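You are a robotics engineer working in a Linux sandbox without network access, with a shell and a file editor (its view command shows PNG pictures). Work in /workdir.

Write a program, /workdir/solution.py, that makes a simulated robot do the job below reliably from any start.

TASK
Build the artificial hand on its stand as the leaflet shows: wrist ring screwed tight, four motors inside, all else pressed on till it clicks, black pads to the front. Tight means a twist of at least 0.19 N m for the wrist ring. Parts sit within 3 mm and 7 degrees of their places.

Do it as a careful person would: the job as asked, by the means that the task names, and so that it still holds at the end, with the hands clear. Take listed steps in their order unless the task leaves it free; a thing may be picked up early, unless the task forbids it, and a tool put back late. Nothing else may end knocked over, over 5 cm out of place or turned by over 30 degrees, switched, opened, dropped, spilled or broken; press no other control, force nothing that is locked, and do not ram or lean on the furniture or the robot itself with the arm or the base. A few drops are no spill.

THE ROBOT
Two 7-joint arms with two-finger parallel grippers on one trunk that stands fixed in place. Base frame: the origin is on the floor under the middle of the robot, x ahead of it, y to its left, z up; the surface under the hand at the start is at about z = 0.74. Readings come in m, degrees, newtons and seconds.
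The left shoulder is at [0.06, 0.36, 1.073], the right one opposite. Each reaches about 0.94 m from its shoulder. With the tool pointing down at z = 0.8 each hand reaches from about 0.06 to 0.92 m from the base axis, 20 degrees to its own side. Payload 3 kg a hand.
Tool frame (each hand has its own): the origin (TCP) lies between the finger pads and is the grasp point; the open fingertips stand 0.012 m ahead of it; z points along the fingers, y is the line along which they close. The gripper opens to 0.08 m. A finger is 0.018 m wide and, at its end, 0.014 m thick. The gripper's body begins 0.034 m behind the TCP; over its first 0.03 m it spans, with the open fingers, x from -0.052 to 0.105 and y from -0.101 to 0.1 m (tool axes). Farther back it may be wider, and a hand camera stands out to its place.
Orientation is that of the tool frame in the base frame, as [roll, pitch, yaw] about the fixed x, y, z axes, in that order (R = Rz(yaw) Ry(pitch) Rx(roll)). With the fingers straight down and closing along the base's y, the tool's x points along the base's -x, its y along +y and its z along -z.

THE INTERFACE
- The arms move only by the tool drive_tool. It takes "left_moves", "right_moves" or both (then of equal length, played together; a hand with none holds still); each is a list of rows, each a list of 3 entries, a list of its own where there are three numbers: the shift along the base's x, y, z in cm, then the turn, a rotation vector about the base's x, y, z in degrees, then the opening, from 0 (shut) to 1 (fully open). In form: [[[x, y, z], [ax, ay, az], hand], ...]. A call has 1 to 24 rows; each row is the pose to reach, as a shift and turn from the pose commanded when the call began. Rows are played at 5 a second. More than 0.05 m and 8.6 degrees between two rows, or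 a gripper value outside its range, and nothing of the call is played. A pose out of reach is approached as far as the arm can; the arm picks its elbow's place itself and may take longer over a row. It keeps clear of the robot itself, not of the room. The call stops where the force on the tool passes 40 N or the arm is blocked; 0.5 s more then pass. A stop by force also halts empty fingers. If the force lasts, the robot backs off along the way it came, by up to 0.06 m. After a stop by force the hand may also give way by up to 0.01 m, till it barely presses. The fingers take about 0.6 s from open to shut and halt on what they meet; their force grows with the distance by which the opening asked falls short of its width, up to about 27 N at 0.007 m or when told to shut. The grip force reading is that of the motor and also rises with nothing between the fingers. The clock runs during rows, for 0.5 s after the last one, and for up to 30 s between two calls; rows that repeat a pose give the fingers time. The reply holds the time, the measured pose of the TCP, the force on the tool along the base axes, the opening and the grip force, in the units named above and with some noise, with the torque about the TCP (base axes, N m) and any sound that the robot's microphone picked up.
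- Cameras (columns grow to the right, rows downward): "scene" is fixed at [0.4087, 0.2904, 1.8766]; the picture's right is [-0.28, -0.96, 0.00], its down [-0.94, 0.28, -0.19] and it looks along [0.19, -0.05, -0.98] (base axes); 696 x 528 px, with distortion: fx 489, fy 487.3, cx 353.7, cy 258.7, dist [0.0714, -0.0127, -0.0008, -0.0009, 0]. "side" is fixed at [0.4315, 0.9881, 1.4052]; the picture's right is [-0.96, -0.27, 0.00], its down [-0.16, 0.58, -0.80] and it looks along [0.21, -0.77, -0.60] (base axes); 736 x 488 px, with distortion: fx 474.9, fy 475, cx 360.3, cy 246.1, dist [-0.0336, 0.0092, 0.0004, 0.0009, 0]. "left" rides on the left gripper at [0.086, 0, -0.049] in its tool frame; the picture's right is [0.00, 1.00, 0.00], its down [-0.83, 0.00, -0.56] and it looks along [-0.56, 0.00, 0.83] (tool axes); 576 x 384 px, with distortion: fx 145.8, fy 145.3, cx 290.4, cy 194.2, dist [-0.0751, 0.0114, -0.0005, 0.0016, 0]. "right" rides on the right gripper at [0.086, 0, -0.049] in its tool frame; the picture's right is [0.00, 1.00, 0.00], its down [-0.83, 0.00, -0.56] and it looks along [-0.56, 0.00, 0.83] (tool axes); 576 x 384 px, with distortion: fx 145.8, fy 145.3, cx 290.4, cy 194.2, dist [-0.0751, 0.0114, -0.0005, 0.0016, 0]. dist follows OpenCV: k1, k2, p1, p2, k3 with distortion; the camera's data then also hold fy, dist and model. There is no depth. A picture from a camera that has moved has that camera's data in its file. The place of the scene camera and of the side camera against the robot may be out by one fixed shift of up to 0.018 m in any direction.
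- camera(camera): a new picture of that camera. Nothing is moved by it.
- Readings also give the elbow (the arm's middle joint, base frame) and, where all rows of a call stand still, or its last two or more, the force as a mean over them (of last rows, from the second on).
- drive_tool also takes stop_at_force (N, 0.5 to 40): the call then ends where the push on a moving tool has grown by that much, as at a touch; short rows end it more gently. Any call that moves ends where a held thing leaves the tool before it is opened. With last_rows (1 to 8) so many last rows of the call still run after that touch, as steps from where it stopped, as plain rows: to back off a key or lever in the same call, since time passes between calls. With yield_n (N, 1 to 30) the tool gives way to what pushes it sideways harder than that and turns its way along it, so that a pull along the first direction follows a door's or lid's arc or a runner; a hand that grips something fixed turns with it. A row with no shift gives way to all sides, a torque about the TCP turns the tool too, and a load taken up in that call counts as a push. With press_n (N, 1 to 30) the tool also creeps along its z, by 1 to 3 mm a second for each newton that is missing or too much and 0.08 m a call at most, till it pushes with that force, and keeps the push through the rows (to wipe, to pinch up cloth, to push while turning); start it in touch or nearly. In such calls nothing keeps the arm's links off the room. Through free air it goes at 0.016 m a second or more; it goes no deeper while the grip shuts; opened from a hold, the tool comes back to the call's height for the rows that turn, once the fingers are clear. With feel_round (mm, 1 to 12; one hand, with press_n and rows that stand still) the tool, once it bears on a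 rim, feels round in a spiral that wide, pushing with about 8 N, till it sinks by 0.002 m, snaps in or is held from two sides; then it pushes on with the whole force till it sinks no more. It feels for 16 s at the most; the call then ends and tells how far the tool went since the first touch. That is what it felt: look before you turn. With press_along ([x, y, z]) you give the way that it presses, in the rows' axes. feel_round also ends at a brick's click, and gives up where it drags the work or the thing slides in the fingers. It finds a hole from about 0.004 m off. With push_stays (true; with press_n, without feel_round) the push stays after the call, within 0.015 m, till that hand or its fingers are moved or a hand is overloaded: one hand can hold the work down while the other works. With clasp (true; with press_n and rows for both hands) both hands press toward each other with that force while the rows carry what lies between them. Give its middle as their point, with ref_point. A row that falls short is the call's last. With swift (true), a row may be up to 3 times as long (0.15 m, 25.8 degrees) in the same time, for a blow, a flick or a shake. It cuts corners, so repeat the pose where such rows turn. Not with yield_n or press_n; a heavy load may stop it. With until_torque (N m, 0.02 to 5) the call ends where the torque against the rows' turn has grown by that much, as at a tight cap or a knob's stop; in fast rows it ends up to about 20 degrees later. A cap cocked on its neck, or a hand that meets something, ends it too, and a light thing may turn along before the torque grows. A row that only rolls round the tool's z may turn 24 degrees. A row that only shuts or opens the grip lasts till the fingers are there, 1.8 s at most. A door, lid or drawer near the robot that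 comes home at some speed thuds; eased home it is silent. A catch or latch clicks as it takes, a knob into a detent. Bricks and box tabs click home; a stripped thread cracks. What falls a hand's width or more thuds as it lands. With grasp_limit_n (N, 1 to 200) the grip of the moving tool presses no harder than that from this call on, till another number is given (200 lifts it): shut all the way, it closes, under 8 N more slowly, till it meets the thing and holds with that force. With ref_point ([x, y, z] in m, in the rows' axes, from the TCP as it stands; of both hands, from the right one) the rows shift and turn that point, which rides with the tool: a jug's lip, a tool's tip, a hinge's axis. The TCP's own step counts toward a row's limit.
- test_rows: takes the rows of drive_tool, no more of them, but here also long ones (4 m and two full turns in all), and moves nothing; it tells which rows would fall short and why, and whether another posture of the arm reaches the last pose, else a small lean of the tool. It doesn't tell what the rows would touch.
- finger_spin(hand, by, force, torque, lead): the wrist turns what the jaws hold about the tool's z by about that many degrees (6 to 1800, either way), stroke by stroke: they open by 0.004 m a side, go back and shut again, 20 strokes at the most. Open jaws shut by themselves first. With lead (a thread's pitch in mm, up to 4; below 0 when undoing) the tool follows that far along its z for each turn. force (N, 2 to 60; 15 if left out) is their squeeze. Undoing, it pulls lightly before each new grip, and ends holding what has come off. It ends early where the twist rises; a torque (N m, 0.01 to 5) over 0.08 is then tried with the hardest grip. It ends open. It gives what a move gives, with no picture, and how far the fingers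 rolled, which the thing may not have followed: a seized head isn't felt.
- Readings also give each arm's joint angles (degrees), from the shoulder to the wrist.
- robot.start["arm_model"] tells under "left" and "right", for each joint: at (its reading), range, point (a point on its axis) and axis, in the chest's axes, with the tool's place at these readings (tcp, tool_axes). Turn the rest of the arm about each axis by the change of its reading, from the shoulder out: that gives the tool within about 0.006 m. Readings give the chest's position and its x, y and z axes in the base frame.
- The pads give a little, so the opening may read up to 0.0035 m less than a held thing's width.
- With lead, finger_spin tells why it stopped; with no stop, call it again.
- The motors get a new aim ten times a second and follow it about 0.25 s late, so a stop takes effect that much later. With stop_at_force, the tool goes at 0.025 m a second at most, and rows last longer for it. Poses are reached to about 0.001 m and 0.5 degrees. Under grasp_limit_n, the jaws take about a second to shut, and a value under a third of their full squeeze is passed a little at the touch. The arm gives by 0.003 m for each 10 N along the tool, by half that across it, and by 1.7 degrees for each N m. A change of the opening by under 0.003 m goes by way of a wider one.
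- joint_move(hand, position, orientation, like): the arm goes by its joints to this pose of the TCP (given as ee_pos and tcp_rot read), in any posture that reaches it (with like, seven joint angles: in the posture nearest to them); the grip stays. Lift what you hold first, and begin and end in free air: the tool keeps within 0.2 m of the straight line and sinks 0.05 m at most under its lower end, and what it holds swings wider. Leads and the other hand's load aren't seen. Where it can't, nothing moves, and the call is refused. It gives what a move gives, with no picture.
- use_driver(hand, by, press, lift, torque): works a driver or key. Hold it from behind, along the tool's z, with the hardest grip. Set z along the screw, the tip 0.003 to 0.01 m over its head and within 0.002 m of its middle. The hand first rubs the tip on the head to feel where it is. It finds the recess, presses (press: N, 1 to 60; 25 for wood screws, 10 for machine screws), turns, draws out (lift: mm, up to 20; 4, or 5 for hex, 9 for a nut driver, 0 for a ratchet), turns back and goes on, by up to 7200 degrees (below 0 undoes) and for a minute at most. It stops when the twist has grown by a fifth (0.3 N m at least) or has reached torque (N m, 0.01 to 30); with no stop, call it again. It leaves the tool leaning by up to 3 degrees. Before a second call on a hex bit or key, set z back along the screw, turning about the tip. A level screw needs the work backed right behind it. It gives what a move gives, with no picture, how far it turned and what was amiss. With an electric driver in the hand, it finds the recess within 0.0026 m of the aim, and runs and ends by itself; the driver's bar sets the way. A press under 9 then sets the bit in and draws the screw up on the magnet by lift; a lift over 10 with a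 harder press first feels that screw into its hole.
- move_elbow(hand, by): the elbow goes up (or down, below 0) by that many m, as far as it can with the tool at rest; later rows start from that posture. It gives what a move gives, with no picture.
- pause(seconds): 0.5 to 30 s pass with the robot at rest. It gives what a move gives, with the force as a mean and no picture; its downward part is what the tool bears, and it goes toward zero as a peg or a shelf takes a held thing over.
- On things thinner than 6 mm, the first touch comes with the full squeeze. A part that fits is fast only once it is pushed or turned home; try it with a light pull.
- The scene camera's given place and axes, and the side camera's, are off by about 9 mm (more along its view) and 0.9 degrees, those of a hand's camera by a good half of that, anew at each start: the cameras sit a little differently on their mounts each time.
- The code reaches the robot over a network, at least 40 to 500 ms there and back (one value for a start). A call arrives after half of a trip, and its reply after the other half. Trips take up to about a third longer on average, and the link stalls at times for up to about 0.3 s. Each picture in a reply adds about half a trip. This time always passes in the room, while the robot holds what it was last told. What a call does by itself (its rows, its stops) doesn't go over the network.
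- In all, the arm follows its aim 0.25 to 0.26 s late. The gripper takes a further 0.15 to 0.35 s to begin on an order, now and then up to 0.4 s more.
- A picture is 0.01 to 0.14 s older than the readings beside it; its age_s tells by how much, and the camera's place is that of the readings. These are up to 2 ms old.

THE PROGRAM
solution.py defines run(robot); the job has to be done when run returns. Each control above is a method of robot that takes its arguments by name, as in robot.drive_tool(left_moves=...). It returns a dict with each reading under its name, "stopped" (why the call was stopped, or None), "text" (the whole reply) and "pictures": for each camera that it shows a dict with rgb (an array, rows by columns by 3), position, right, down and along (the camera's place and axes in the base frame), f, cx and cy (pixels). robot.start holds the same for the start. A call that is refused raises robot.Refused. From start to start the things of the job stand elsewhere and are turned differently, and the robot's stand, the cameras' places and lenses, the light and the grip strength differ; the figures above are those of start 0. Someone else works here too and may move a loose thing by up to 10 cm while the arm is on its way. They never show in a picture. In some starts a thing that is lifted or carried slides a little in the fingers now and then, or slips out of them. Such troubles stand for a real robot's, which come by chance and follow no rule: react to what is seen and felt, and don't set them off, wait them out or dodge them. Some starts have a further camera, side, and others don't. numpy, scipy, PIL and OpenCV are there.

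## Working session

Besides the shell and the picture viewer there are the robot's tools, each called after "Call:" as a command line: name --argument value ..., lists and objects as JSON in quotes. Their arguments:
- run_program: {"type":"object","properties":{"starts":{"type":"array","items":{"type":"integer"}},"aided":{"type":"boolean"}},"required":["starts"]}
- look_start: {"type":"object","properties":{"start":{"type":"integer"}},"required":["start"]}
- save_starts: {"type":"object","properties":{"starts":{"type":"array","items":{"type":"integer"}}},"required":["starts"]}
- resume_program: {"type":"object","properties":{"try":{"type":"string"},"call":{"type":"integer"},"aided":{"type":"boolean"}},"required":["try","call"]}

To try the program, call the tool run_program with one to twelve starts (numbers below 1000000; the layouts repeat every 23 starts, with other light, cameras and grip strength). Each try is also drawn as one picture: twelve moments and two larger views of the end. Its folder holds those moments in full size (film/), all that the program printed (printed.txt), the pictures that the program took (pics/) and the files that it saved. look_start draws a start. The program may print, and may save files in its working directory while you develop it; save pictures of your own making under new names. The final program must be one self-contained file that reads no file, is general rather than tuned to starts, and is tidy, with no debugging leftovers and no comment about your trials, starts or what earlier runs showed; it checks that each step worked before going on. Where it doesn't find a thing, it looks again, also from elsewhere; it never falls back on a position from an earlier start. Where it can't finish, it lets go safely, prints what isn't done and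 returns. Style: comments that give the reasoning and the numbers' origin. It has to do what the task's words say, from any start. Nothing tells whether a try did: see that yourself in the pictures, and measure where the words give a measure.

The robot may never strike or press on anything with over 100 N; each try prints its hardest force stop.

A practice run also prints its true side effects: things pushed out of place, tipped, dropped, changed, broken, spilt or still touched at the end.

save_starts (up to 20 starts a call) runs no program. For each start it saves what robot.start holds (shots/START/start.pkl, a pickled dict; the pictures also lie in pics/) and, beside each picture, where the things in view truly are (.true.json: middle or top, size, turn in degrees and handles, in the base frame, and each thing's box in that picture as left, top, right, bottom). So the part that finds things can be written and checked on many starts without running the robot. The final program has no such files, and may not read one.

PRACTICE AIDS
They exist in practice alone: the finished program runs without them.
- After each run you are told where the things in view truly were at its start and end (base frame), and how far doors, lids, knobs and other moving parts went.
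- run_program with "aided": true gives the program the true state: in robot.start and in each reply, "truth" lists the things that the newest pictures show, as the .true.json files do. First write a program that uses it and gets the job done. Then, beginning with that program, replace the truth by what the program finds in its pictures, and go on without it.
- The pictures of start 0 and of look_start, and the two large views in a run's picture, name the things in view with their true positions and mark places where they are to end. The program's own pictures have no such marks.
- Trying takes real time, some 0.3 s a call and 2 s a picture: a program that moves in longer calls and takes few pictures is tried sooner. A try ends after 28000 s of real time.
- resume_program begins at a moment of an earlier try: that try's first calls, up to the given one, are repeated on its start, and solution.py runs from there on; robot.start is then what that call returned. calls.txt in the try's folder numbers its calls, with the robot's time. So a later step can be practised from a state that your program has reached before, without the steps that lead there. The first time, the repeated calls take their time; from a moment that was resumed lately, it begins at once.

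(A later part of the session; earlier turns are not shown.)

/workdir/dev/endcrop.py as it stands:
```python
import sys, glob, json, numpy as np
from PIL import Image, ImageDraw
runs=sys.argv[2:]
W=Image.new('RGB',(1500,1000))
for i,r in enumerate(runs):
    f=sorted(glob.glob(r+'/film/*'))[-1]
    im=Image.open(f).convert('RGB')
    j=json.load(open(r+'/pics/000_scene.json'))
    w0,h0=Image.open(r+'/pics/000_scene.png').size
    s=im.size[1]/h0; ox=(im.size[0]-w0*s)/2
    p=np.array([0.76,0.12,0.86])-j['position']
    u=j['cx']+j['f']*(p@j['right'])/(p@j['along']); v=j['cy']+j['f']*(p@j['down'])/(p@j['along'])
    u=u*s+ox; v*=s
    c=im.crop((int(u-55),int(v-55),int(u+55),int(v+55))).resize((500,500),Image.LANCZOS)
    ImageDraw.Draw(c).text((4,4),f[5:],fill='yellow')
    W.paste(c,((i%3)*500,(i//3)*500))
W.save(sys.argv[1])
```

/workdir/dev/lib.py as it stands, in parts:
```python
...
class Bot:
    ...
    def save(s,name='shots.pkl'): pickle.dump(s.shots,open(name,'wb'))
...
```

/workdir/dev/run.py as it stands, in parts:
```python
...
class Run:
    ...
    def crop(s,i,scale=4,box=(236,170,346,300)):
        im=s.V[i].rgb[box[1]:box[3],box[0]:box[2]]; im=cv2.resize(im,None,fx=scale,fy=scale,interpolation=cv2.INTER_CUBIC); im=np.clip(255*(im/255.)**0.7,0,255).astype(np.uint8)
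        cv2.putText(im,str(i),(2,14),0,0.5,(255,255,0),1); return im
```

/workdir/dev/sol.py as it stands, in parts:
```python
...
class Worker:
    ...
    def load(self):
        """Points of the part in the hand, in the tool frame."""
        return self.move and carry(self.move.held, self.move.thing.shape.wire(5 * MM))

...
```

```bash
cd /workdir; python dev/endcrop.py v/end054b.png runs/054_start1{24,25,26,27,28,29}; python - <<'E'
from PIL import Image, ImageDraw
import glob, json, numpy as np, cv2
r='runs/054_start129'
fs=[f for f in sorted(glob.glob(r+'/pics/*left.png')+glob.glob(r+'/pics/*right.png')) if int(f.split('/')[-1][:3])>195]
for f in fs:
    j=json.load(open(f[:-4]+'.json')); print(f.split('/')[-1][:-4], *np.round(j['position'],3), '|', *np.round(j['along'],2))
W=Image.new('RGB',(1600,1200))
k0=0
out=[]
for f in fs:
    a=np.array(Image.open(f).convert('RGB')).astype(int)
    m=((a[...,0]>a[...,1]*1.6)&(a[...,0]>a[...,2]*2.3)&(a[...,0]>45)).astype(np.uint8)
    k,lab,st,c=cv2.connectedComponentsWithStats(m)
    if k<2: continue
    i=1+np.argmax(st[1:,4])
    if st[i,4]<120: continue
    out.append((f,c[i],max(st[i,2],st[i,3])))
for i,(f,c,s) in enumerate(out[:20]):
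    h=max(45,s*1.3)
    im=Image.open(f).convert('RGB').crop((int(c[0]-h),int(c[1]-h*300/320),int(c[0]+h),int(c[1]+h*300/320))).resize((320,300),Image.LANCZOS)
    ImageDraw.Draw(im).text((4,4),f.split('/')[-1],fill='yellow')
    W.paste(im,((i%5)*320,(i//5)*300))
W.save('v/bat129.png')
E
```

```text
200_right 0.761 -0.277 0.838 | 0.61 -0.19 -0.77
202_right 0.632 -0.076 0.838 | 0.54 0.32 -0.78
212_left 0.669 0.043 0.864 | 0.28 -0.49 -0.83
217_left 0.668 0.041 0.864 | 0.28 -0.49 -0.83
221_left 0.822 0.037 0.93 | -0.53 -0.19 -0.83
224_left 0.711 0.101 0.888 | 0.16 -0.92 -0.36
226_left 0.635 -0.03 0.89 | 0.77 0.28 -0.58
230_right 0.778 -0.084 0.889 | -0.4 0.71 -0.58
233_right 0.798 -0.098 0.884 | 0.17 0.92 -0.35
235_right 0.77 0.006 0.925 | 0.46 0.81 -0.35
238_left 0.819 0.218 0.915 | 0.16 -0.92 -0.36
240_left 0.758 0.183 0.899 | 0.72 -0.6 -0.36
243_left 0.817 0.217 0.918 | 0.16 -0.92 -0.35
245_left 0.758 0.183 0.899 | 0.72 -0.6 -0.36
247_left 0.784 0.032 0.903 | 0.47 0.81 -0.35
251_right 0.796 -0.098 0.881 | 0.17 0.92 -0.35
254_right 0.797 -0.098 0.882 | 0.16 0.92 -0.35
256_right 0.77 0.004 0.924 | 0.47 0.81 -0.35
259_left 0.817 0.219 0.918 | 0.16 -0.92 -0.36
261_left 0.758 0.183 0.898 | 0.72 -0.6 -0.35
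263_left 0.818 0.217 0.918 | 0.16 -0.92 -0.36
266_left 0.758 0.182 0.899 | 0.72 -0.6 -0.35
268_left 0.785 0.034 0.905 | 0.47 0.81 -0.36
272_right 0.797 -0.099 0.88 | 0.17 0.92 -0.35
274_right 0.798 -0.098 0.882 | 0.16 0.92 -0.35
276_right 0.769 0.006 0.926 | 0.47 0.81 -0.35
280_left 0.818 0.217 0.919 | 0.16 -0.92 -0.36
282_left 0.759 0.184 0.897 | 0.72 -0.6 -0.35
284_left 0.817 0.218 0.918 | 0.16 -0.92 -0.36
286_left 0.758 0.182 0.899 | 0.72 -0.6 -0.36
288_left 0.785 0.032 0.905 | 0.47 0.81 -0.35
293_right 0.795 -0.1 0.883 | 0.17 0.92 -0.35
295_right 0.796 -0.098 0.882 | 0.17 0.92 -0.35
297_right 0.771 0.006 0.925 | 0.47 0.81 -0.35
300_left 0.819 0.217 0.919 | 0.16 -0.92 -0.35
303_left 0.758 0.183 0.898 | 0.71 -0.6 -0.36
305_left 0.818 0.218 0.918 | 0.16 -0.92 -0.36
307_left 0.759 0.182 0.898 | 0.72 -0.6 -0.35
309_left 0.785 0.033 0.905 | 0.47 0.81 -0.36
313_right 0.797 -0.101 0.882 | 0.16 0.92 -0.35
316_right 0.797 -0.098 0.882 | 0.17 0.92 -0.36
318_right 0.77 0.007 0.923 | 0.46 0.81 -0.35
322_left 0.816 0.217 0.917 | 0.16 -0.92 -0.35
324_left 0.76 0.184 0.899 | 0.71 -0.61 -0.35
326_left 0.817 0.218 0.919 | 0.16 -0.92 -0.36
328_left 0.758 0.183 0.899 | 0.71 -0.61 -0.35
330_left 0.785 0.031 0.904 | 0.46 0.81 -0.35
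335_right 0.795 -0.098 0.882 | 0.16 0.92 -0.35
```

View /workdir/v/end054b.png

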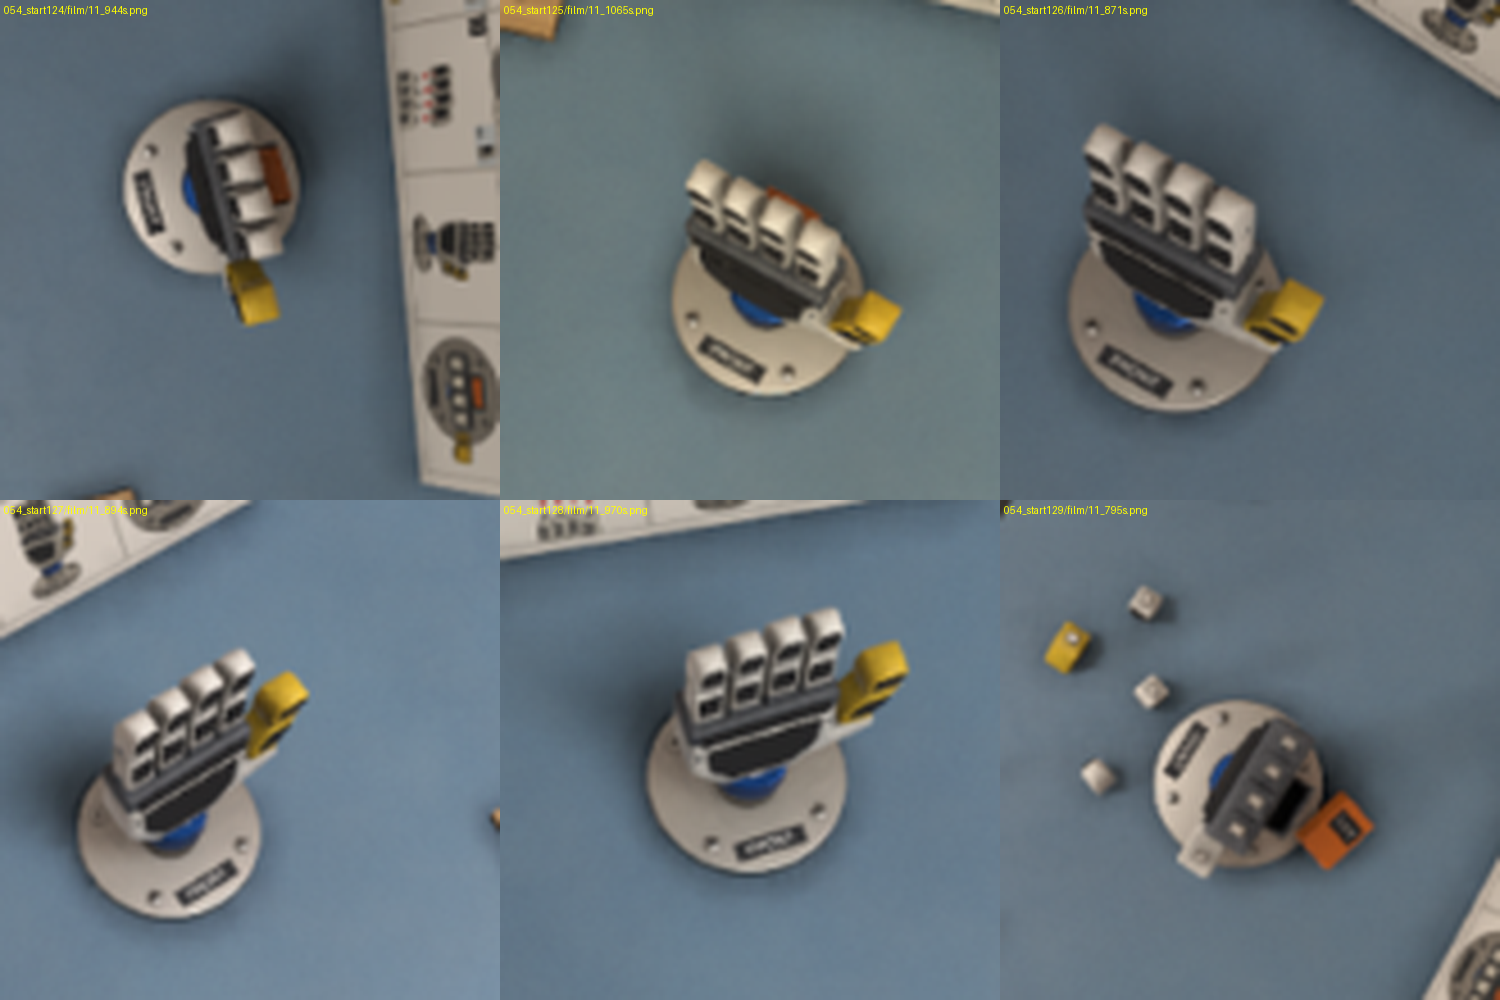

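View /workdir/v/bat129.png

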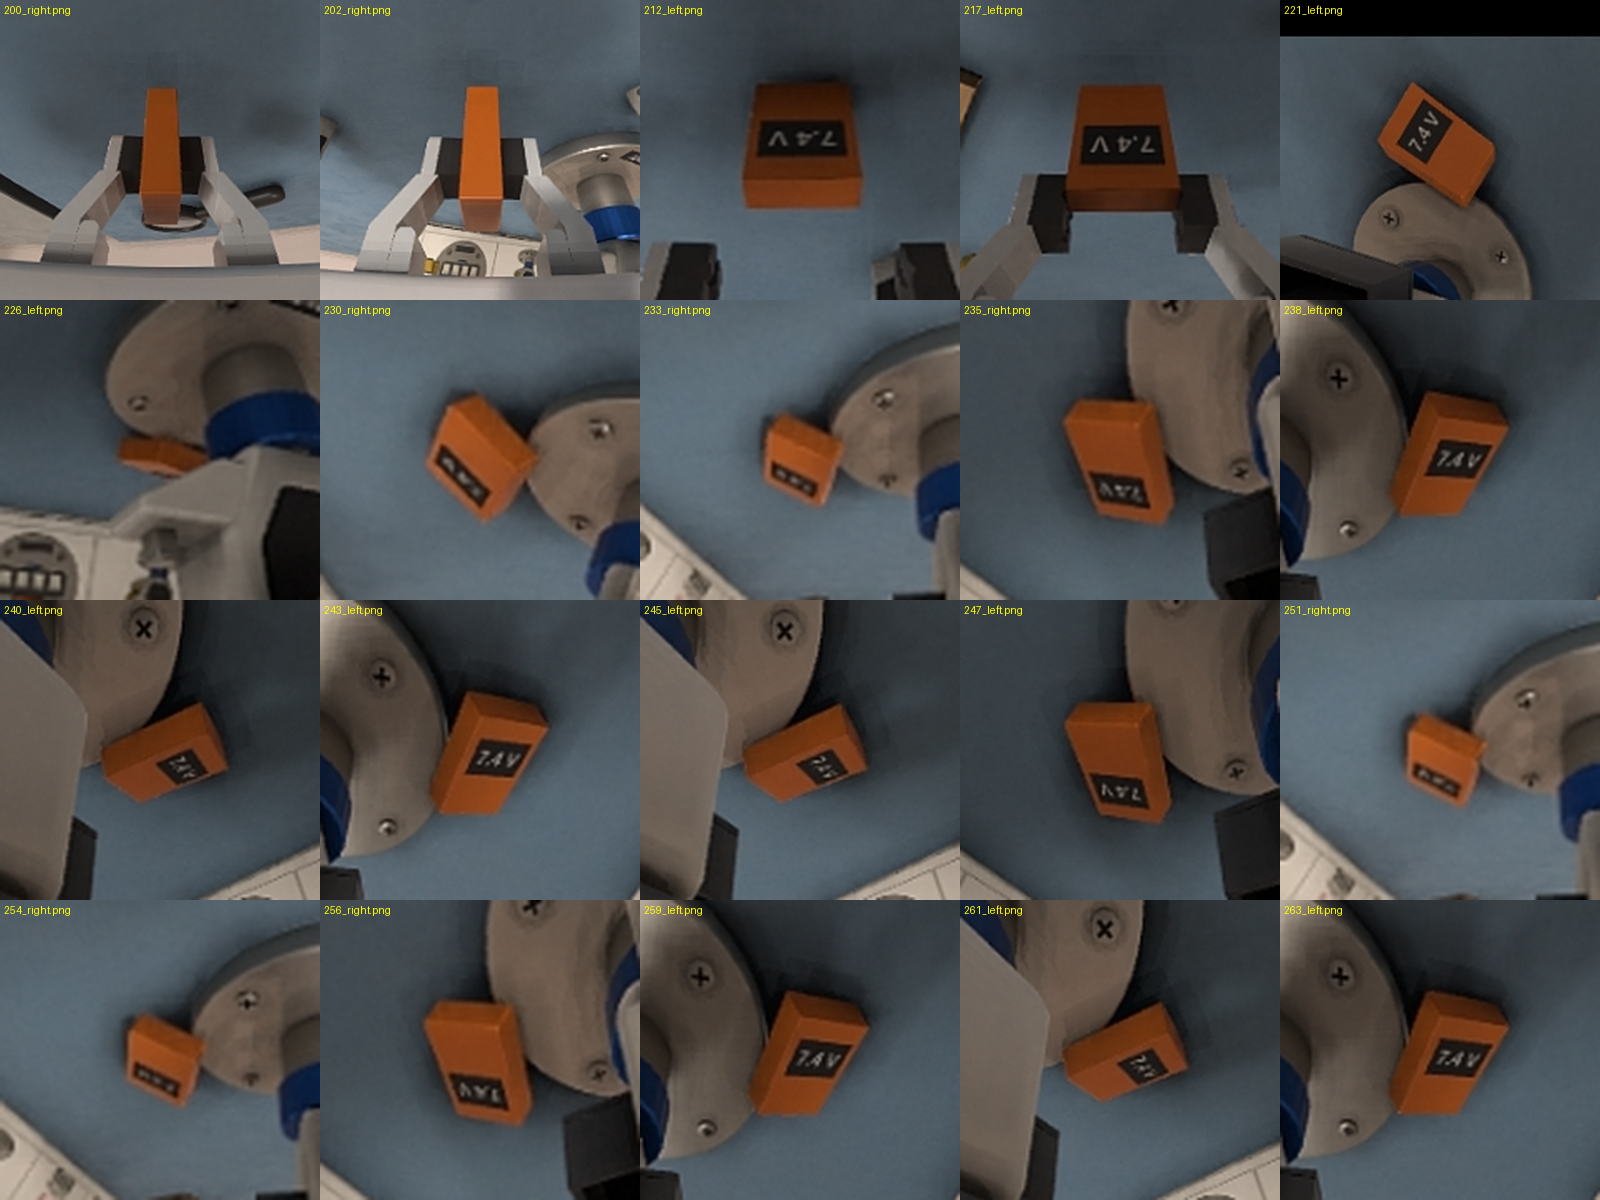

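```bash
cd /workdir; cat src/60_planning.py
```

```text
# ------------------------------------------------------------------------------------------
# Planning. Everything is treated as solid down to the table, so that where the hand fits, it
# can also come and go straight from above.
# ------------------------------------------------------------------------------------------

# Margins in mm round the fingers and round the rest of the hand, and what it costs to have no more.
GRADES = ((1, 1, 5), (2, 2, 2), (4, 4, 0.7), (4, 12, 0))
FULL_STRETCH = 0.716
STEEPEST = 61  # the tool's lean, beyond which the wrist comes near the table
HEADROOM = 15 * MM  # over what the hand passes; a part may slide down a little on the way
BACK = shift(0, 0, -0.045)  # along the tool's axis, far enough to get the fingers out from under a part's overhang
NEIGHBOURHOOD = 0.16  # the gripper's body is 0.2 m wide; a part farther off than this isn't in its way
NO_WAY_ON = 40  # the cost of setting a part down where its next move can't start from
# Where no square grip is to be had, the hand comes askew, and the closing fingers turn and tip the part into line.
SKEWS = list(itertools.product((0, -15, 15, -30, 30, -40, 40), (0, -8, 8, -14, 14, -24, 24, -36, 36)))[1:]
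FINGERTIP_TURNS = np.array([tool_pose((0, 0, 0), heading, tilt) @ about('z', roll) for heading in range(0, 360, 20)
                            for tilt in (0, 20, 32, 45, 55, -25, -45, -58) for roll in ((0, -13, 13) if tilt else (0,))])


def askew(tools, turn, tip):
    """Tool poses turned about the vertical and tipped about their own x, both through the TCP."""
    return frame((about('z', turn) @ tools @ about('x', tip))[..., :3, :3], tools[..., :3, 3])


class Room:
    """The heights of all that the hand must keep clear of."""

    def __init__(self, floor, things):
        self.things, self.maps = things, {0: height_map(floor, things)}

    def widened(self, margin):
        """The map with everything wider by `margin` mm; squares and crosses by turns come close to a disc."""
        known = max(key for key in self.maps if key <= margin)
        heights = self.maps[known]
        for step in range(known, margin):
            heights = cv2.dilate(heights, cv2.getStructuringElement((cv2.MORPH_RECT, cv2.MORPH_CROSS)[step % 2], (3, 3)))
        self.maps[margin] = heights
        return heights

    def coarse(self):
        """Maps in cells of 8 mm with everything wider by 60 mm, and by 92 mm."""
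        return [cv2.dilate(self.widened(12)[::8, ::8].copy(), cv2.getStructuringElement(cv2.MORPH_ELLIPSE, (size, size)))
                for size in (13, 21)]

    def built(self):
        return Room(FLAT, [thing for thing in self.things if thing.built])

    def lift(self, tools, points, margin):
        """By how much each tool pose is too low for points that ride with it."""
        points = carry(tools.astype(np.float32), points.astype(np.float32))
        return (look_up(self.widened(margin), points) - points[..., 2]).max(-1)

    def shortfall(self, tools):
        """By how much each tool pose must be raised for the open hand to hover there."""
        return np.maximum(self.lift(tools, np.vstack([BODY, finger_points(WIDEST)]), 12) + HEADROOM, 0)

    def bumps(self, thing, poses):
        """Whether a part would run into something in other poses. What it seems to touch already doesn't count."""
        lifts = self.lift(np.concatenate([thing.pose[None], poses]), thing.kind.skin[0], 1)
        return lifts[1:] > max(lifts[0], 0) + 2 * MM

    def forearm_lift(self, arm, joints):
        """By how much the forearm and the wrist, 60 mm in radius, are too low: as they are, and if the elbow drifts aside."""
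        _, points, axes = arm.chain(joints)
        spine = points[:, 3, None] + np.linspace(0.3, 1, 7)[:, None] * (points[:, 5] - points[:, 3])[:, None]
        spine = np.concatenate([spine, points[:, 6, None], points[:, 5, None] + [[-0.04], [0.04]] * axes[:, 5, None]], 1)
        return [(look_up(chart, spine) + 0.06 - spine[..., 2]).max(1) for chart in self.coarse]

    def rate(self, tools, widths, spans):
        """The cost of gripping or letting go at each tool pose (endless: no room), and how wide to open."""
        costs, openings, alive = np.full(len(tools), np.inf), np.zeros(len(tools)), np.arange(len(tools))
        for fingers, body, cost in GRADES:
            # Fingers that lean sideways need more room to come down past the part.
            opening = np.minimum(spans + 2 * (fingers + 2) * MM + 0.05 * np.abs(tools[:, 2, 1]), WIDEST)
            for gap in (opening, widths):
                alive = alive[self.lift(tools[alive], finger_points(gap[alive]), fingers) < -2 * MM]
            alive = alive[self.lift(tools[alive], BODY, body) < -(2 + body / 2) * MM]
            costs[alive], openings[alive] = cost, opening[alive]
        # Brushing past a built part with a few newtons is enough to unlatch it.
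        alive = np.isfinite(costs)
        costs[alive] += 4 * (self.built.lift(tools[alive], BODY, 10) > 0)
        return costs, openings

    def admits(self, tools, openings):
        """Whether the open hand can come straight down to each tool pose."""
        return np.maximum(self.lift(tools, finger_points(openings), 2), self.lift(tools, BODY, 2)) < 0

    def reach_costs(self, arm, tools, rise=0.045):
        """The cost for an arm to work at each tool pose; it must also be able to rise from there."""
        costs = np.full(len(tools), np.inf)
        stretch = np.maximum(arm.stretch(tools), arm.stretch(raised(tools, rise)) - 1 * MM)
        near = np.flatnonzero(stretch < FULL_STRETCH)
        if len(near):
            joints, reached = arm.solve(tools[near])
            lift, lift_aside = self.forearm_lift(arm, joints)
            reached &= lift < 0
            roll = (joints[:, 6] - arm.limits[6].mean()) / np.ptp(arm.limits[6]) * 2
            cost = (np.maximum(stretch[near] - 0.69, 0) / 0.02) ** 2 + 0.3 * roll ** 2 + 2 * roll ** 12
            cost += 2 * (joints[:, 1] < np.radians(8))  # with the upper arm upright, the shoulder may flip over
            cost += np.clip(lift_aside / 0.015, 0, 3)
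            costs[near[reached]] = cost[reached]
        return costs

    def route(self, arm, goal, opening, load=None, drop=0):
        """Tool poses that lead straight up, and those that lead on over everything to a goal.

        On the second leg the fingers go to `opening`; at its end the arm must be able to sink by `drop`.
        `load` are points of the part in the hand. It is carried low and over the table, so that it comes
        to no harm if it slips out.
        """
        start, turn, routes = arm.pose, arm.turn_to(goal), []
        points = np.vstack([BODY, *finger_points(np.linspace(arm.width, opening, 3))] if load is None
                           else [BODY, finger_points(arm.width), load])
        # The way bows towards the robot, round what is tall or far. A leaning tool may have to be
        # righted on the way, to keep the wrist from flipping.
        for bow, erect in itertools.product((0, 0.07, 0.14, 0.21), {False, max(lean_of(start), lean_of(goal)) > 15}):
            count = len(blend(start, goal, turn, count=int((distance(start, goal) + 2.5 * bow) / 0.035) + 1, erect=erect))
            fine = np.concatenate([start[None], blend(start, goal, turn, count=4 * count, erect=erect)])
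            nearest_x = min(start[0, 3], goal[0, 3], 0.55 if load is None else 0.58)
            fine[:, 0, 3] = np.maximum(fine[:, 0, 3] - bow * np.sin(np.linspace(0, np.pi, len(fine))), nearest_x)
            if load is not None:
                fine[:, 2, 3] = min(start[2, 3], goal[2, 3])
            elif distance(start, goal) > 0.06:  # over any loose part, also one that was moved unseen
                fine[:, 2, 3] = np.maximum(fine[:, 2, 3], TABLE + 0.095)
            needed = fine[:, 2, 3] + np.maximum(self.lift(fine, points, 12) + HEADROOM, 0)
            rows, heights = fine[::4], ndimage.maximum_filter1d(needed, 7)[::4]
            heights[[0, -1]] = np.maximum(heights[[0, -1]], [start[2, 3], goal[2, 3]])
            apart = np.abs(np.arange(count + 1) - np.arange(count + 1)[:, None])
            for _ in range(2):
                heights = np.minimum(np.maximum.accumulate(heights), np.maximum.accumulate(heights[::-1])[::-1])
                rows[:, 2, 3] = heights = (heights - 0.025 * apart).max(1)
                joints, misses = arm.track(np.concatenate([rows, [raised(goal, -drop)]]))
                lifts = self.forearm_lift(arm, joints)[0]
                heights = heights + np.maximum(lifts[:-1], 0)
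                if lifts[:-1].max() < 0:
                    break
            flips = flipped(joints).any() and not flipped(arm.joints)
            if misses[2:].max() < 10 * MM and max(lifts[2:]) < 20 * MM:
                routes.append((count + 200 * rows[:, 2, 3].max() + 100 * flips, rows))
                if not flips and rows[:, 2, 3].max() < max(start[2, 3], goal[2, 3]) + 0.06:
                    break
        if not routes:
            raise Trouble(f'the {arm.side} arm has no way there')
        rows = min(routes, key=lambda route: route[0])[1]
        # The arm lags behind its aim and would cut the corners, so it is given a row's rest at both.
        up = [blend(start, rows[0], step=0.025), rows[:1]] if distance(start, rows[0]) > 4 * MM else [rows[:0]]
        down = [rows[-1:], blend(rows[-1], goal, step=0.025)] if distance(rows[-1], goal) > 1 * MM else []
        return np.concatenate(up), np.concatenate([rows[1:]] + down)


class Underpass(Room):
    """The room with the built hand as a ceiling, under which the fingers can reach in from the side."""

    def __init__(self, floor, things):
        over = [thing for thing in things if thing.built and thing.kind.name != 'wrist ring']
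        super().__init__(floor, [thing for thing in things if thing not in over])
        self.ceiling = cv2.erode(height_map(FLAT + 1, over, -1), cv2.getStructuringElement(cv2.MORPH_ELLIPSE, (9, 9)))

    def fits_under(self, tools, opening):
        """Whether the hand stays 4 mm clear of the ceiling at each tool pose."""
        points = carry(tools.astype(np.float32), np.vstack([BODY_SKIN, finger_points(opening)]).astype(np.float32))
        return (points[..., 2] < look_up(self.ceiling, points) - 4 * MM).all(-1)


@functools.cache
def landings(kind):
    """The poses in which a part may be set down, the best first.

    With each come the turns that it needs from there to stand, and the cost of each grip on the bare
    table. Where the hand can't tip it all the way, it is let go leaning, and drops onto its foot.
    """
    leans, grips, bare = np.array([12, -12, 24, -24]), kind.grips, Room(FLAT, [])
    poses = np.concatenate([kind.rests, about('x', leans) @ kind.rests[0], about('y', leans) @ kind.rests[0]])
    poses[:, 2, 3] -= carry(poses, kind.shape.corners)[..., 2].min(1)
    turns = np.r_[0, np.full(len(kind.rests) - 1, 9), np.tile(np.abs(leans) / 30, 2)]
    tools = raised(poses, TABLE)[:, None] @ grips.poses
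    costs = np.where(lean_of(tools) < STEEPEST, (lean_of(tools) / 35) ** 2, np.inf)
    for row, poses_of_tool in zip(costs, tools):
        near = np.isfinite(row)
        row[near] += bare.rate(poses_of_tool[near], grips.widths[near], grips.spans[near])[0]
    linked = np.isfinite(costs[:, None] + costs).any(-1)
    for _ in kind.rests:
        turns = np.minimum(turns, np.where(linked, turns + 1, 9).min(1))
    return [(poses[k], turns[k], costs[k]) for k in np.argsort(turns, kind='stable')]


class Move:
    """A part's way from where it is to a goal, in one hand."""

    def __init__(self, thing, arm, grip, twin, goal, openings, cost):
        self.thing, self.arm, self.grip, self.twin, self.goal, self.cost = thing, arm, grip, twin, goal, cost
        self.pick_opening, self.put_opening = openings
        grips = thing.kind.grips
        self.width, self.span = grips.widths[grip], grips.spans[grip]
        self.gripped = self.held = inverse(grips.poses[grip])  # the part in the tool frame, at first and now
        self.skew, self.dangling = (0, 0), False
        # A built part must not be pulled at; nor must a ring that has dropped over the post, and may have caught the thread.
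        self.attached = thing.built or (thing.kind.name == 'wrist ring' and thing.upright and goal[2, 3] > TABLE + 0.03
                                        and distance(thing.pose, goal) < 0.017)

    @property
    def pick(self):
        return askew(self.thing.pose @ self.twin @ self.thing.kind.grips.poses[self.grip], *self.skew)

    @property
    def put(self):
        return self.goal @ inverse(self.held)


class Shove:
    """A push with the fingertips, from one tool pose to another: against a part's side, or `dragging` it by its top.

    `out` is the level way from these poses to where the hand can come down and rise.
    """

    def __init__(self, thing, arm, start, end, cost, opening=0, out=np.zeros(3), dragging=False):
        self.thing, self.arm, self.start, self.end, self.cost = thing, arm, start, end, cost
        self.opening, self.out, self.dragging = opening, out, dragging


def cheapest(moves, limit=np.inf):
    return min((move for move in moves if move and move.cost < limit), key=lambda move: move.cost, default=None)


class Planner:
    def __init__(self, scene, arms):
        self.scene, self.arms = scene, arms
        self.working = None  # the arm that is out over the table
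        self.shunned = []  # spots where setting a part down went wrong
        self.failures = []  # arms and tool poses with which something went wrong in this step

    def room(self, *left_out):
        return Room(self.scene.floor, [thing for thing in self.scene.things if thing not in left_out])

    def airspace(self):
        """The room for passing over the table, where what is only suspected counts too."""
        return Room(self.scene.floor, self.scene.things + self.scene.suspected)

    def work_costs(self, room, tools, rise=0.045):
        """For each arm, the cost of working at tool poses. What is like a failed attempt comes last."""
        costs = np.array([room.reach_costs(arm, tools, rise) + (lean_of(tools) / 35) ** 2 for arm in self.arms])
        alike = np.zeros(costs.shape)
        for arm, tool in self.failures * bool(len(tools)):
            alike[self.arms.index(arm)] += (distance(tools, tool) < 0.03) & (angle_between(tools, tool) < 25)
        return costs + 4 * alike ** 2

    def rate(self, room, kind, poses, wanted=True, steepest=STEEPEST, skew=(0, 0), rise=0.045):
        """Costs by arm, pose of the part and grip, and the openings that go with them."""
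        tools, slant = askew(poses[:, None] @ kind.grips.poses, *skew), np.radians(np.hypot(*skew))
        spans = kind.grips.spans / np.cos(slant) + 0.02 * np.tan(slant)  # what is between the fingers is 20 mm deep
        near = np.any([arm.stretch(tools) < FULL_STRETCH for arm in self.arms], 0)
< truncated lines 254-262 >
...sts of picking a thing up. Where the fingers can't come down past it, they must slide in from behind."""
        poses, grips, itself = thing.pose @ thing.kind.twins, thing.kind.grips.poses, Room(FLAT, [thing])
        costs, openings = self.rate(room, thing.kind, poses, wanted, skew=skew)
        twin, grip = np.nonzero(np.isfinite(costs).any(0))
        tools = askew(poses[twin] @ grips[grip], *skew)
        clash = ~itself.admits(tools, openings[twin, grip])
        if not any(skew):
            costs[:, twin[clash], grip[clash]] += 3
            clash[clash] = ~self.way_behind(thing, room, tools[clash], openings[twin, grip][clash])
        else:  # the part needs room to swing, and the higher finger must not slip over its top
            clash |= room.bumps(thing, shift(0, 0, 8 * MM) @ tools @ inverse(grips[grip]))
            clash |= tools[:, 2, 3] + thing.kind.grips.widths[grip] / 2 * np.abs(tools[:, 2, 1]) > thing.top - 4 * MM
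        costs[:, twin[clash], grip[clash]] = np.inf
        return costs, openings

    def way_behind(self, thing, room, tools, openings):
        """Whether the hand can come down behind each tool pose and slide in from there."""
        free = [room.admits(tools @ shift(*share * BACK[:3, 3]), openings) for share in (0.33, 0.67, 1)]
        return np.all(free, 0) & Room(FLAT, [thing]).admits(tools @ BACK, openings)

    def entry(self, thing, tool, opening):
        """The tool pose, in the frame of a gripping one, that the open hand comes straight down to, and rises from."""
        tools, openings = tool[None], np.array([opening])
        if Room(FLAT, [thing]).admits(tools, openings) or not self.way_behind(thing, self.room(thing), tools, openings):
            return np.eye(4)
        return BACK

    def fits(self, kind, place, room):
        """Costs of putting a part into its place, over those next to it.

        The ring is spun about the tool's axis; for the others, 30 degrees of lean still press well.
        """
        rise = max(room.lift(place[None], kind.shape.corners, 12)[0] + HEADROOM, 0.045)
        costs, openings = self.rate(room, kind, place @ kind.twins, steepest=1 if kind.name == 'wrist ring' else 31, rise=rise)
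        twin, grip = np.nonzero(np.isfinite(costs).any(0) & kind.latches)
        tools = place @ kind.twins[twin] @ kind.grips.poses[grip]
        # The part may sit 3 mm deeper between the fingers than planned, and they must not land before it clicks.
        lifts = [room.lift(tools, finger_points(gap), 1) for gap in (openings[twin, grip], kind.grips.widths[grip])]
        costs[:, twin, grip] += np.maximum(*lifts) > -5 * MM
        return costs, openings

    def join(self, thing, picks, puts, goals):
        """The cheapest move out of ways to pick a thing up and ways to put it down; None if there is none."""
        change = np.array([0.5 * (arm is not self.working) for arm in self.arms])
        totals = picks[0].min(1) + puts[0].min(1) + thing.kind.grips.costs + change[:, None]
        arm, grip = np.unravel_index(totals.argmin(), totals.shape)
        if np.isinf(totals[arm, grip]):
            return None
        twin, goal = picks[0][arm, :, grip].argmin(), puts[0][arm, :, grip].argmin()
        return Move(thing, self.arms[arm], grip, thing.kind.twins[twin], goals[goal],
                    (picks[1][twin, grip], puts[1][goal, grip]), totals[arm, grip])

    def direct(self, thing, place):
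        room = self.room(thing)
        fits = self.fits(thing.kind, place, room)
        return self.join(thing, self.picks(thing, room, np.isfinite(fits[0]).any((0, 1))), fits, place @ thing.kind.twins)

    def spots(self, thing, room, place, avoided):
        """Free places for a part, well inside the table and clear of the growing hand; the handiest first."""
        cells = grid(10 * CELL, TABLE).reshape(-1, 3)
        space = look_up(room_around(room.widened(0)[::2, ::2] < TABLE + MM), cells) - thing.shape.radius / 1.3
        to_place = np.linalg.norm((cells - place[:3, 3])[:, :2], axis=1)
        costs = to_place + 0.3 * np.linalg.norm((cells - thing.middle)[:, :2], axis=1) + 4 * np.maximum(0.05 - space, 0)
        costs[(space < 0.012) | (to_place < 0.13) | (look_up(room_around(self.scene.top), cells) < 0.05)] = np.inf
        costs[np.min([arm.stretch(frame(DOWN[:3, :3], cells)) for arm in self.arms], 0) > FULL_STRETCH] = np.inf
        for spot in self.shunned:
            costs += 0.3 * (np.linalg.norm((cells - spot)[:, :2], axis=1) < 0.06)
        for point in avoided:
            costs[np.linalg.norm((cells - point)[:, :2], axis=1) < NEIGHBOURHOOD] = np.inf
        while np.isfinite(costs.min()):
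            spot = cells[costs.argmin()]
            costs[np.linalg.norm(cells - spot, axis=1) < 0.035] = np.inf
            yield spot

    def staging(self, thing, place, later, avoided=(), picks=None):
        """A move that sets a part down where it can go to its place from, or can at least be stood up.

        `later` are the things that will be in the way when its turn comes, `avoided` points to keep away from.
        """
        kind, room, then = thing.kind, self.room(thing), Room(self.scene.floor, later)
        picks = picks or self.picks(thing, room)
        fits, best = self.fits(kind, place, then)[0].min(1), None
        for rest, turns, rest_costs in landings(kind):
            # Of the grips that suit both the part as it is and this way of resting, the best few for each arm.
            costs = picks[0].min(1) + kind.grips.costs + rest_costs
            wanted = (np.isfinite(costs) & (costs <= np.sort(costs)[:, 11:12])).any(0)
            if turns < 1:
                settled, ways_on = kind.rests[0], fits
            else:
                settled, ways_on = rest, np.min([[costs + 5 * fewer] for _, fewer, costs in landings(kind) if fewer < turns], 0)
            good = 0
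            for spot in itertools.islice(self.spots(thing, room, place, avoided), 40 * wanted.any()):
                turned = shift(*spot) @ ANY_TURN
                puts = self.rate(room, kind, turned @ rest, wanted)
                if np.isinf(picks[0].min(1) + puts[0].min(1)).all():
                    continue
                onward = self.rate(then, kind, turned @ settled, np.isfinite(ways_on).any(0))[0]
                onward = np.minimum((onward + (ways_on + kind.grips.costs)[:, None]).min((0, 2)), NO_WAY_ON)
                if kind.twins is ANY_TURN and turns < 1:
                    onward[:] = onward.min()
                move = self.join(thing, picks, (puts[0] + onward[:, None] + 5 * turns, puts[1]), turned @ rest)
                best = move if best is None or move.cost < best.cost - 0.3 else best
                good += move.cost < NO_WAY_ON
                if good == 4:
                    break
            if best and (good or turns < 1):
                break
        return best

    def skewed_staging(self, thing, place, later, avoided=()):
        """The same with the hand askew, by as little as leaves it a fair margin. Tipping a part is riskier than turning it."""
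        room, moves = self.room(thing), []
        for turn, tip in SKEWS:
            picks = self.picks(thing, room, skew=(turn, tip))
            moves.append(((picks[0].min(1) + thing.kind.grips.costs).min() + np.hypot(turn / 3, tip) / 6, picks, (turn, tip)))
        for cost, picks, skew in sorted(moves, key=lambda move: move[0]):
            move = self.staging(thing, place, later, avoided, picks) if np.isfinite(cost) else None
            if move:
                move.skew = skew
                return move
        return None

    def roll(self, thing):
        """For a part that no grip suits as it lies: the fingertips bear on its top and draw it over towards its foot."""
        if max(landings(thing.kind), key=lambda landing: (landing[0] @ thing.kind.twins)[:, 2, :3].dot(thing.pose[2, :3]).max())[1] < 9:
            return None
        way = unit(np.cross(thing.pose[:3, 0], [0, 0, 1]))
        way *= -np.sign(way @ thing.pose[:3, 2])
        corners, stroke = carry(thing.pose, thing.shape.corners), 0.7 * (thing.top - thing.foot) * way  # turns it by 40 degrees
        return self.drag(thing, self.room(thing), corners[corners[:, 2] > thing.top - 1.5 * MM].mean(0), stroke)

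    def drag(self, thing, room, point, stroke, surcharge=0):
        """A stroke with the fingertips bearing on a point of a part's top; None if the hand has no room for it."""
        starts = frame(FINGERTIP_TURNS[:, :3, :3], point)
        tips = carry(FINGERTIP_TURNS, finger_points(0))
        starts[:, :3, 3] -= [points[points[:, 2] < points[:, 2].min() + MM].mean(0) for points in tips]
        ends = shift(*stroke) @ starts
        costs = np.maximum(*(self.work_costs(room, tools) + room.rate(raised(tools, -3 * MM), *np.zeros((2, len(tools))))[0]
                             for tools in (starts, ends)))
        arm, k = np.unravel_index(costs.argmin(), costs.shape)
        return cheapest([Shove(thing, self.arms[arm], starts[k], ends[k], costs[arm, k] + surcharge, dragging=True)])

    def shove(self, thing, place):
        """For a part that can't be gripped: a push towards a free spot, or to where it can be; None if there is none.

        Under the built hand only one finger of the open hand reaches it, with the camera passing beside the palm.
        """
        room, itself, under = self.room(thing), Room(FLAT, [thing]), Underpass(self.scene.floor, self.scene.others(thing))
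        spot, inside = next(self.spots(thing, room, place, ()), place[:3, 3]), room_around(self.scene.top)
        length, options, drags = np.clip(thing.shape.radius, 0.03, 0.045), [], []
        for way in about('z', np.arange(0, 360, 20))[:, :3, 0]:
            stages = frame(place=np.linspace(0.2, 1, 5)[:, None] * length * way) @ thing.pose
            moved = Thing(thing.kind, stages[-1])
            if under.bumps(thing, stages).any() or look_up(inside, moved.middle) < 0.05:
                continue
            prospect = min(self.picks(moved, room)[0].min(), 15) - 4 * way @ unit(spot - thing.middle)
            # Dragging needs less reach than pushing, but is less sure: the part may roll or swing round.
            drags.append(self.drag(thing, room, np.r_[thing.middle[:2], thing.top], length * way, prospect + 5))
            for opening, side in ((0, 0), (WIDEST, 1), (WIDEST, -1)):
                paths, overlaps = self.strokes(thing, under, itself, length * way, opening, side)
                costs = np.maximum(self.work_costs(room, paths[:, 0]), self.work_costs(room, paths[:, -1]))
                costs += 0.02 / overlaps + prospect + abs(side)
                options += [(costs[arm, k], self.arms[arm], paths[k], opening) for arm, k in np.argwhere(np.isfinite(costs))]
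        for cost, arm, path, opening in sorted(options, key=lambda option: option[0]):
            hand = np.vstack([BODY, finger_points(opening)])
            for out in np.arange(0, 0.1, 0.012)[:, None] * unit(-path[0, :3, 2] * [1, 1, 0]):
                tools = shift(*out) @ path
                if max(under.lift(tools, hand, 2).max(), itself.lift(tools[0], hand, 1)) > 0 or not under.fits_under(tools, opening).all():
                    break
                if room.admits(raised(tools, -2 * MM), opening).all() and room.lift(tools, BODY, 4).max() < 0:
                    if np.isfinite(room.reach_costs(arm, tools[[0, -1]])).all():
                        return cheapest(drags + [Shove(thing, arm, path[0], path[-1], cost, opening, out)])
                    break
        return cheapest(drags)

    def strokes(self, thing, under, itself, stroke, opening, side):
        """Paths of the tool on which the fingertip on one `side`, or both, push a part; and how far down its side they reach.

        The fingertip starts 8 mm behind the part, as low as it may go all the way.
        """
        way, fingers, turns = unit(stroke), finger_points(opening), FINGERTIP_TURNS
        turns = turns[np.any([arm.stretch(shift(*thing.middle) @ turns) < FULL_STRETCH + 0.04 for arm in self.arms], 0)]
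        tips = carry(turns, fingers[(fingers[:, 2] > -9 * MM) & (side * fingers[:, 1] >= 0)])
        lowest = tips[..., 2] < tips[..., 2].min(1, keepdims=True) + 8 * MM
        centres = (tips * lowest[..., None]).sum(1) / lowest.sum(1, keepdims=True)
        rear = ((carry(thing.pose, thing.shape.corners) - thing.middle) @ way).min() - 8 * MM
        places = thing.middle - centres + way * (rear - ((tips - centres[:, None]) @ way).max(1, keepdims=True))
        paths = frame(place=np.linspace(0, 1, 6)[:, None] * (stroke + 8 * MM * way)) @ frame(turns[:, :3, :3], places)[:, None]
        lifts = np.max([under.lift(paths, fingers, 2).max(1) + 3 * MM, under.lift(paths, BODY, 4).max(1) + 5 * MM,
                        itself.lift(paths[:, 0], fingers, 2), itself.lift(paths, BODY, 2).max(1)], 0)
        paths[..., 2, 3] += lifts[:, None]
        overlaps = thing.top - paths[:, 0, 2, 3] - tips[..., 2].min(1)
        good = overlaps > 5 * MM
        good[good] = under.fits_under(paths[good], opening).all(1)
        return paths[good], overlaps[good]

    def viewpoints(self, point, count, back, height):
        """Arms and tool poses from which the hand cameras see a point from different sides.

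        The camera is `back` from it and `height` above it, or as near to that as the room and the arms allow.
        """
        room, views, camera = self.airspace(), [], np.array([0.086, 0, -0.049])
        headings, tilts, farther = np.array(list(itertools.product(range(0, 360, 20), (0, 20, 35), (0, 0.03, 0.06, 0.12)))).T
        tools = np.array([tool_pose(point + [0, 0, height], heading, tilt) for heading, tilt in zip(headings, tilts)])
        tools[:, :3, 3] -= tools[:, :3, :3] @ camera + (back + farther)[:, None] * about('z', headings)[:, :3, 0]
        tools[:, 2, 3] += room.shortfall(tools)
        probes = point + 0.02 * about('z', np.arange(0, 360, 45))[:, :3, 0]
        eyes, built = carry(tools, camera[None])[:, 0], [thing for thing in self.scene.things if thing.built]
        hidden = [np.any([thing.hides(eye, probes) for thing in built + [Thing(OPEN_HAND, tool)]], 0).mean()
                  for eye, tool in zip(eyes, tools)]
        costs = 50 * np.linalg.norm(eyes - point, axis=1) + 8 * np.array(hidden)
        costs = np.array([costs + room.reach_costs(arm, tools) + (arm is not self.working) for arm in self.arms])
        for _ in range(count):
            arm, k = np.unravel_index(costs.argmin(), costs.shape)
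            if np.isfinite(costs[arm, k]):
                views.append((self.arms[arm] is not self.working, self.arms[arm].solve(tools[k:k + 1])[0][0, 6], self.arms[arm], tools[k]))
                costs += 8 * np.maximum(1 - np.abs(wrap(headings - headings[k])) * count / 360, 0)
                costs[:, headings == headings[k]] = np.inf
        return [view[2:] for view in sorted(views, key=lambda view: view[:2])]
```

Call:
save_starts --starts '[129]'

```text
shots/129: start.pkl, pics/000_scene.true.json, pics/000_right.true.json, pics/000_left.true.json, pics/000_side.true.json
```

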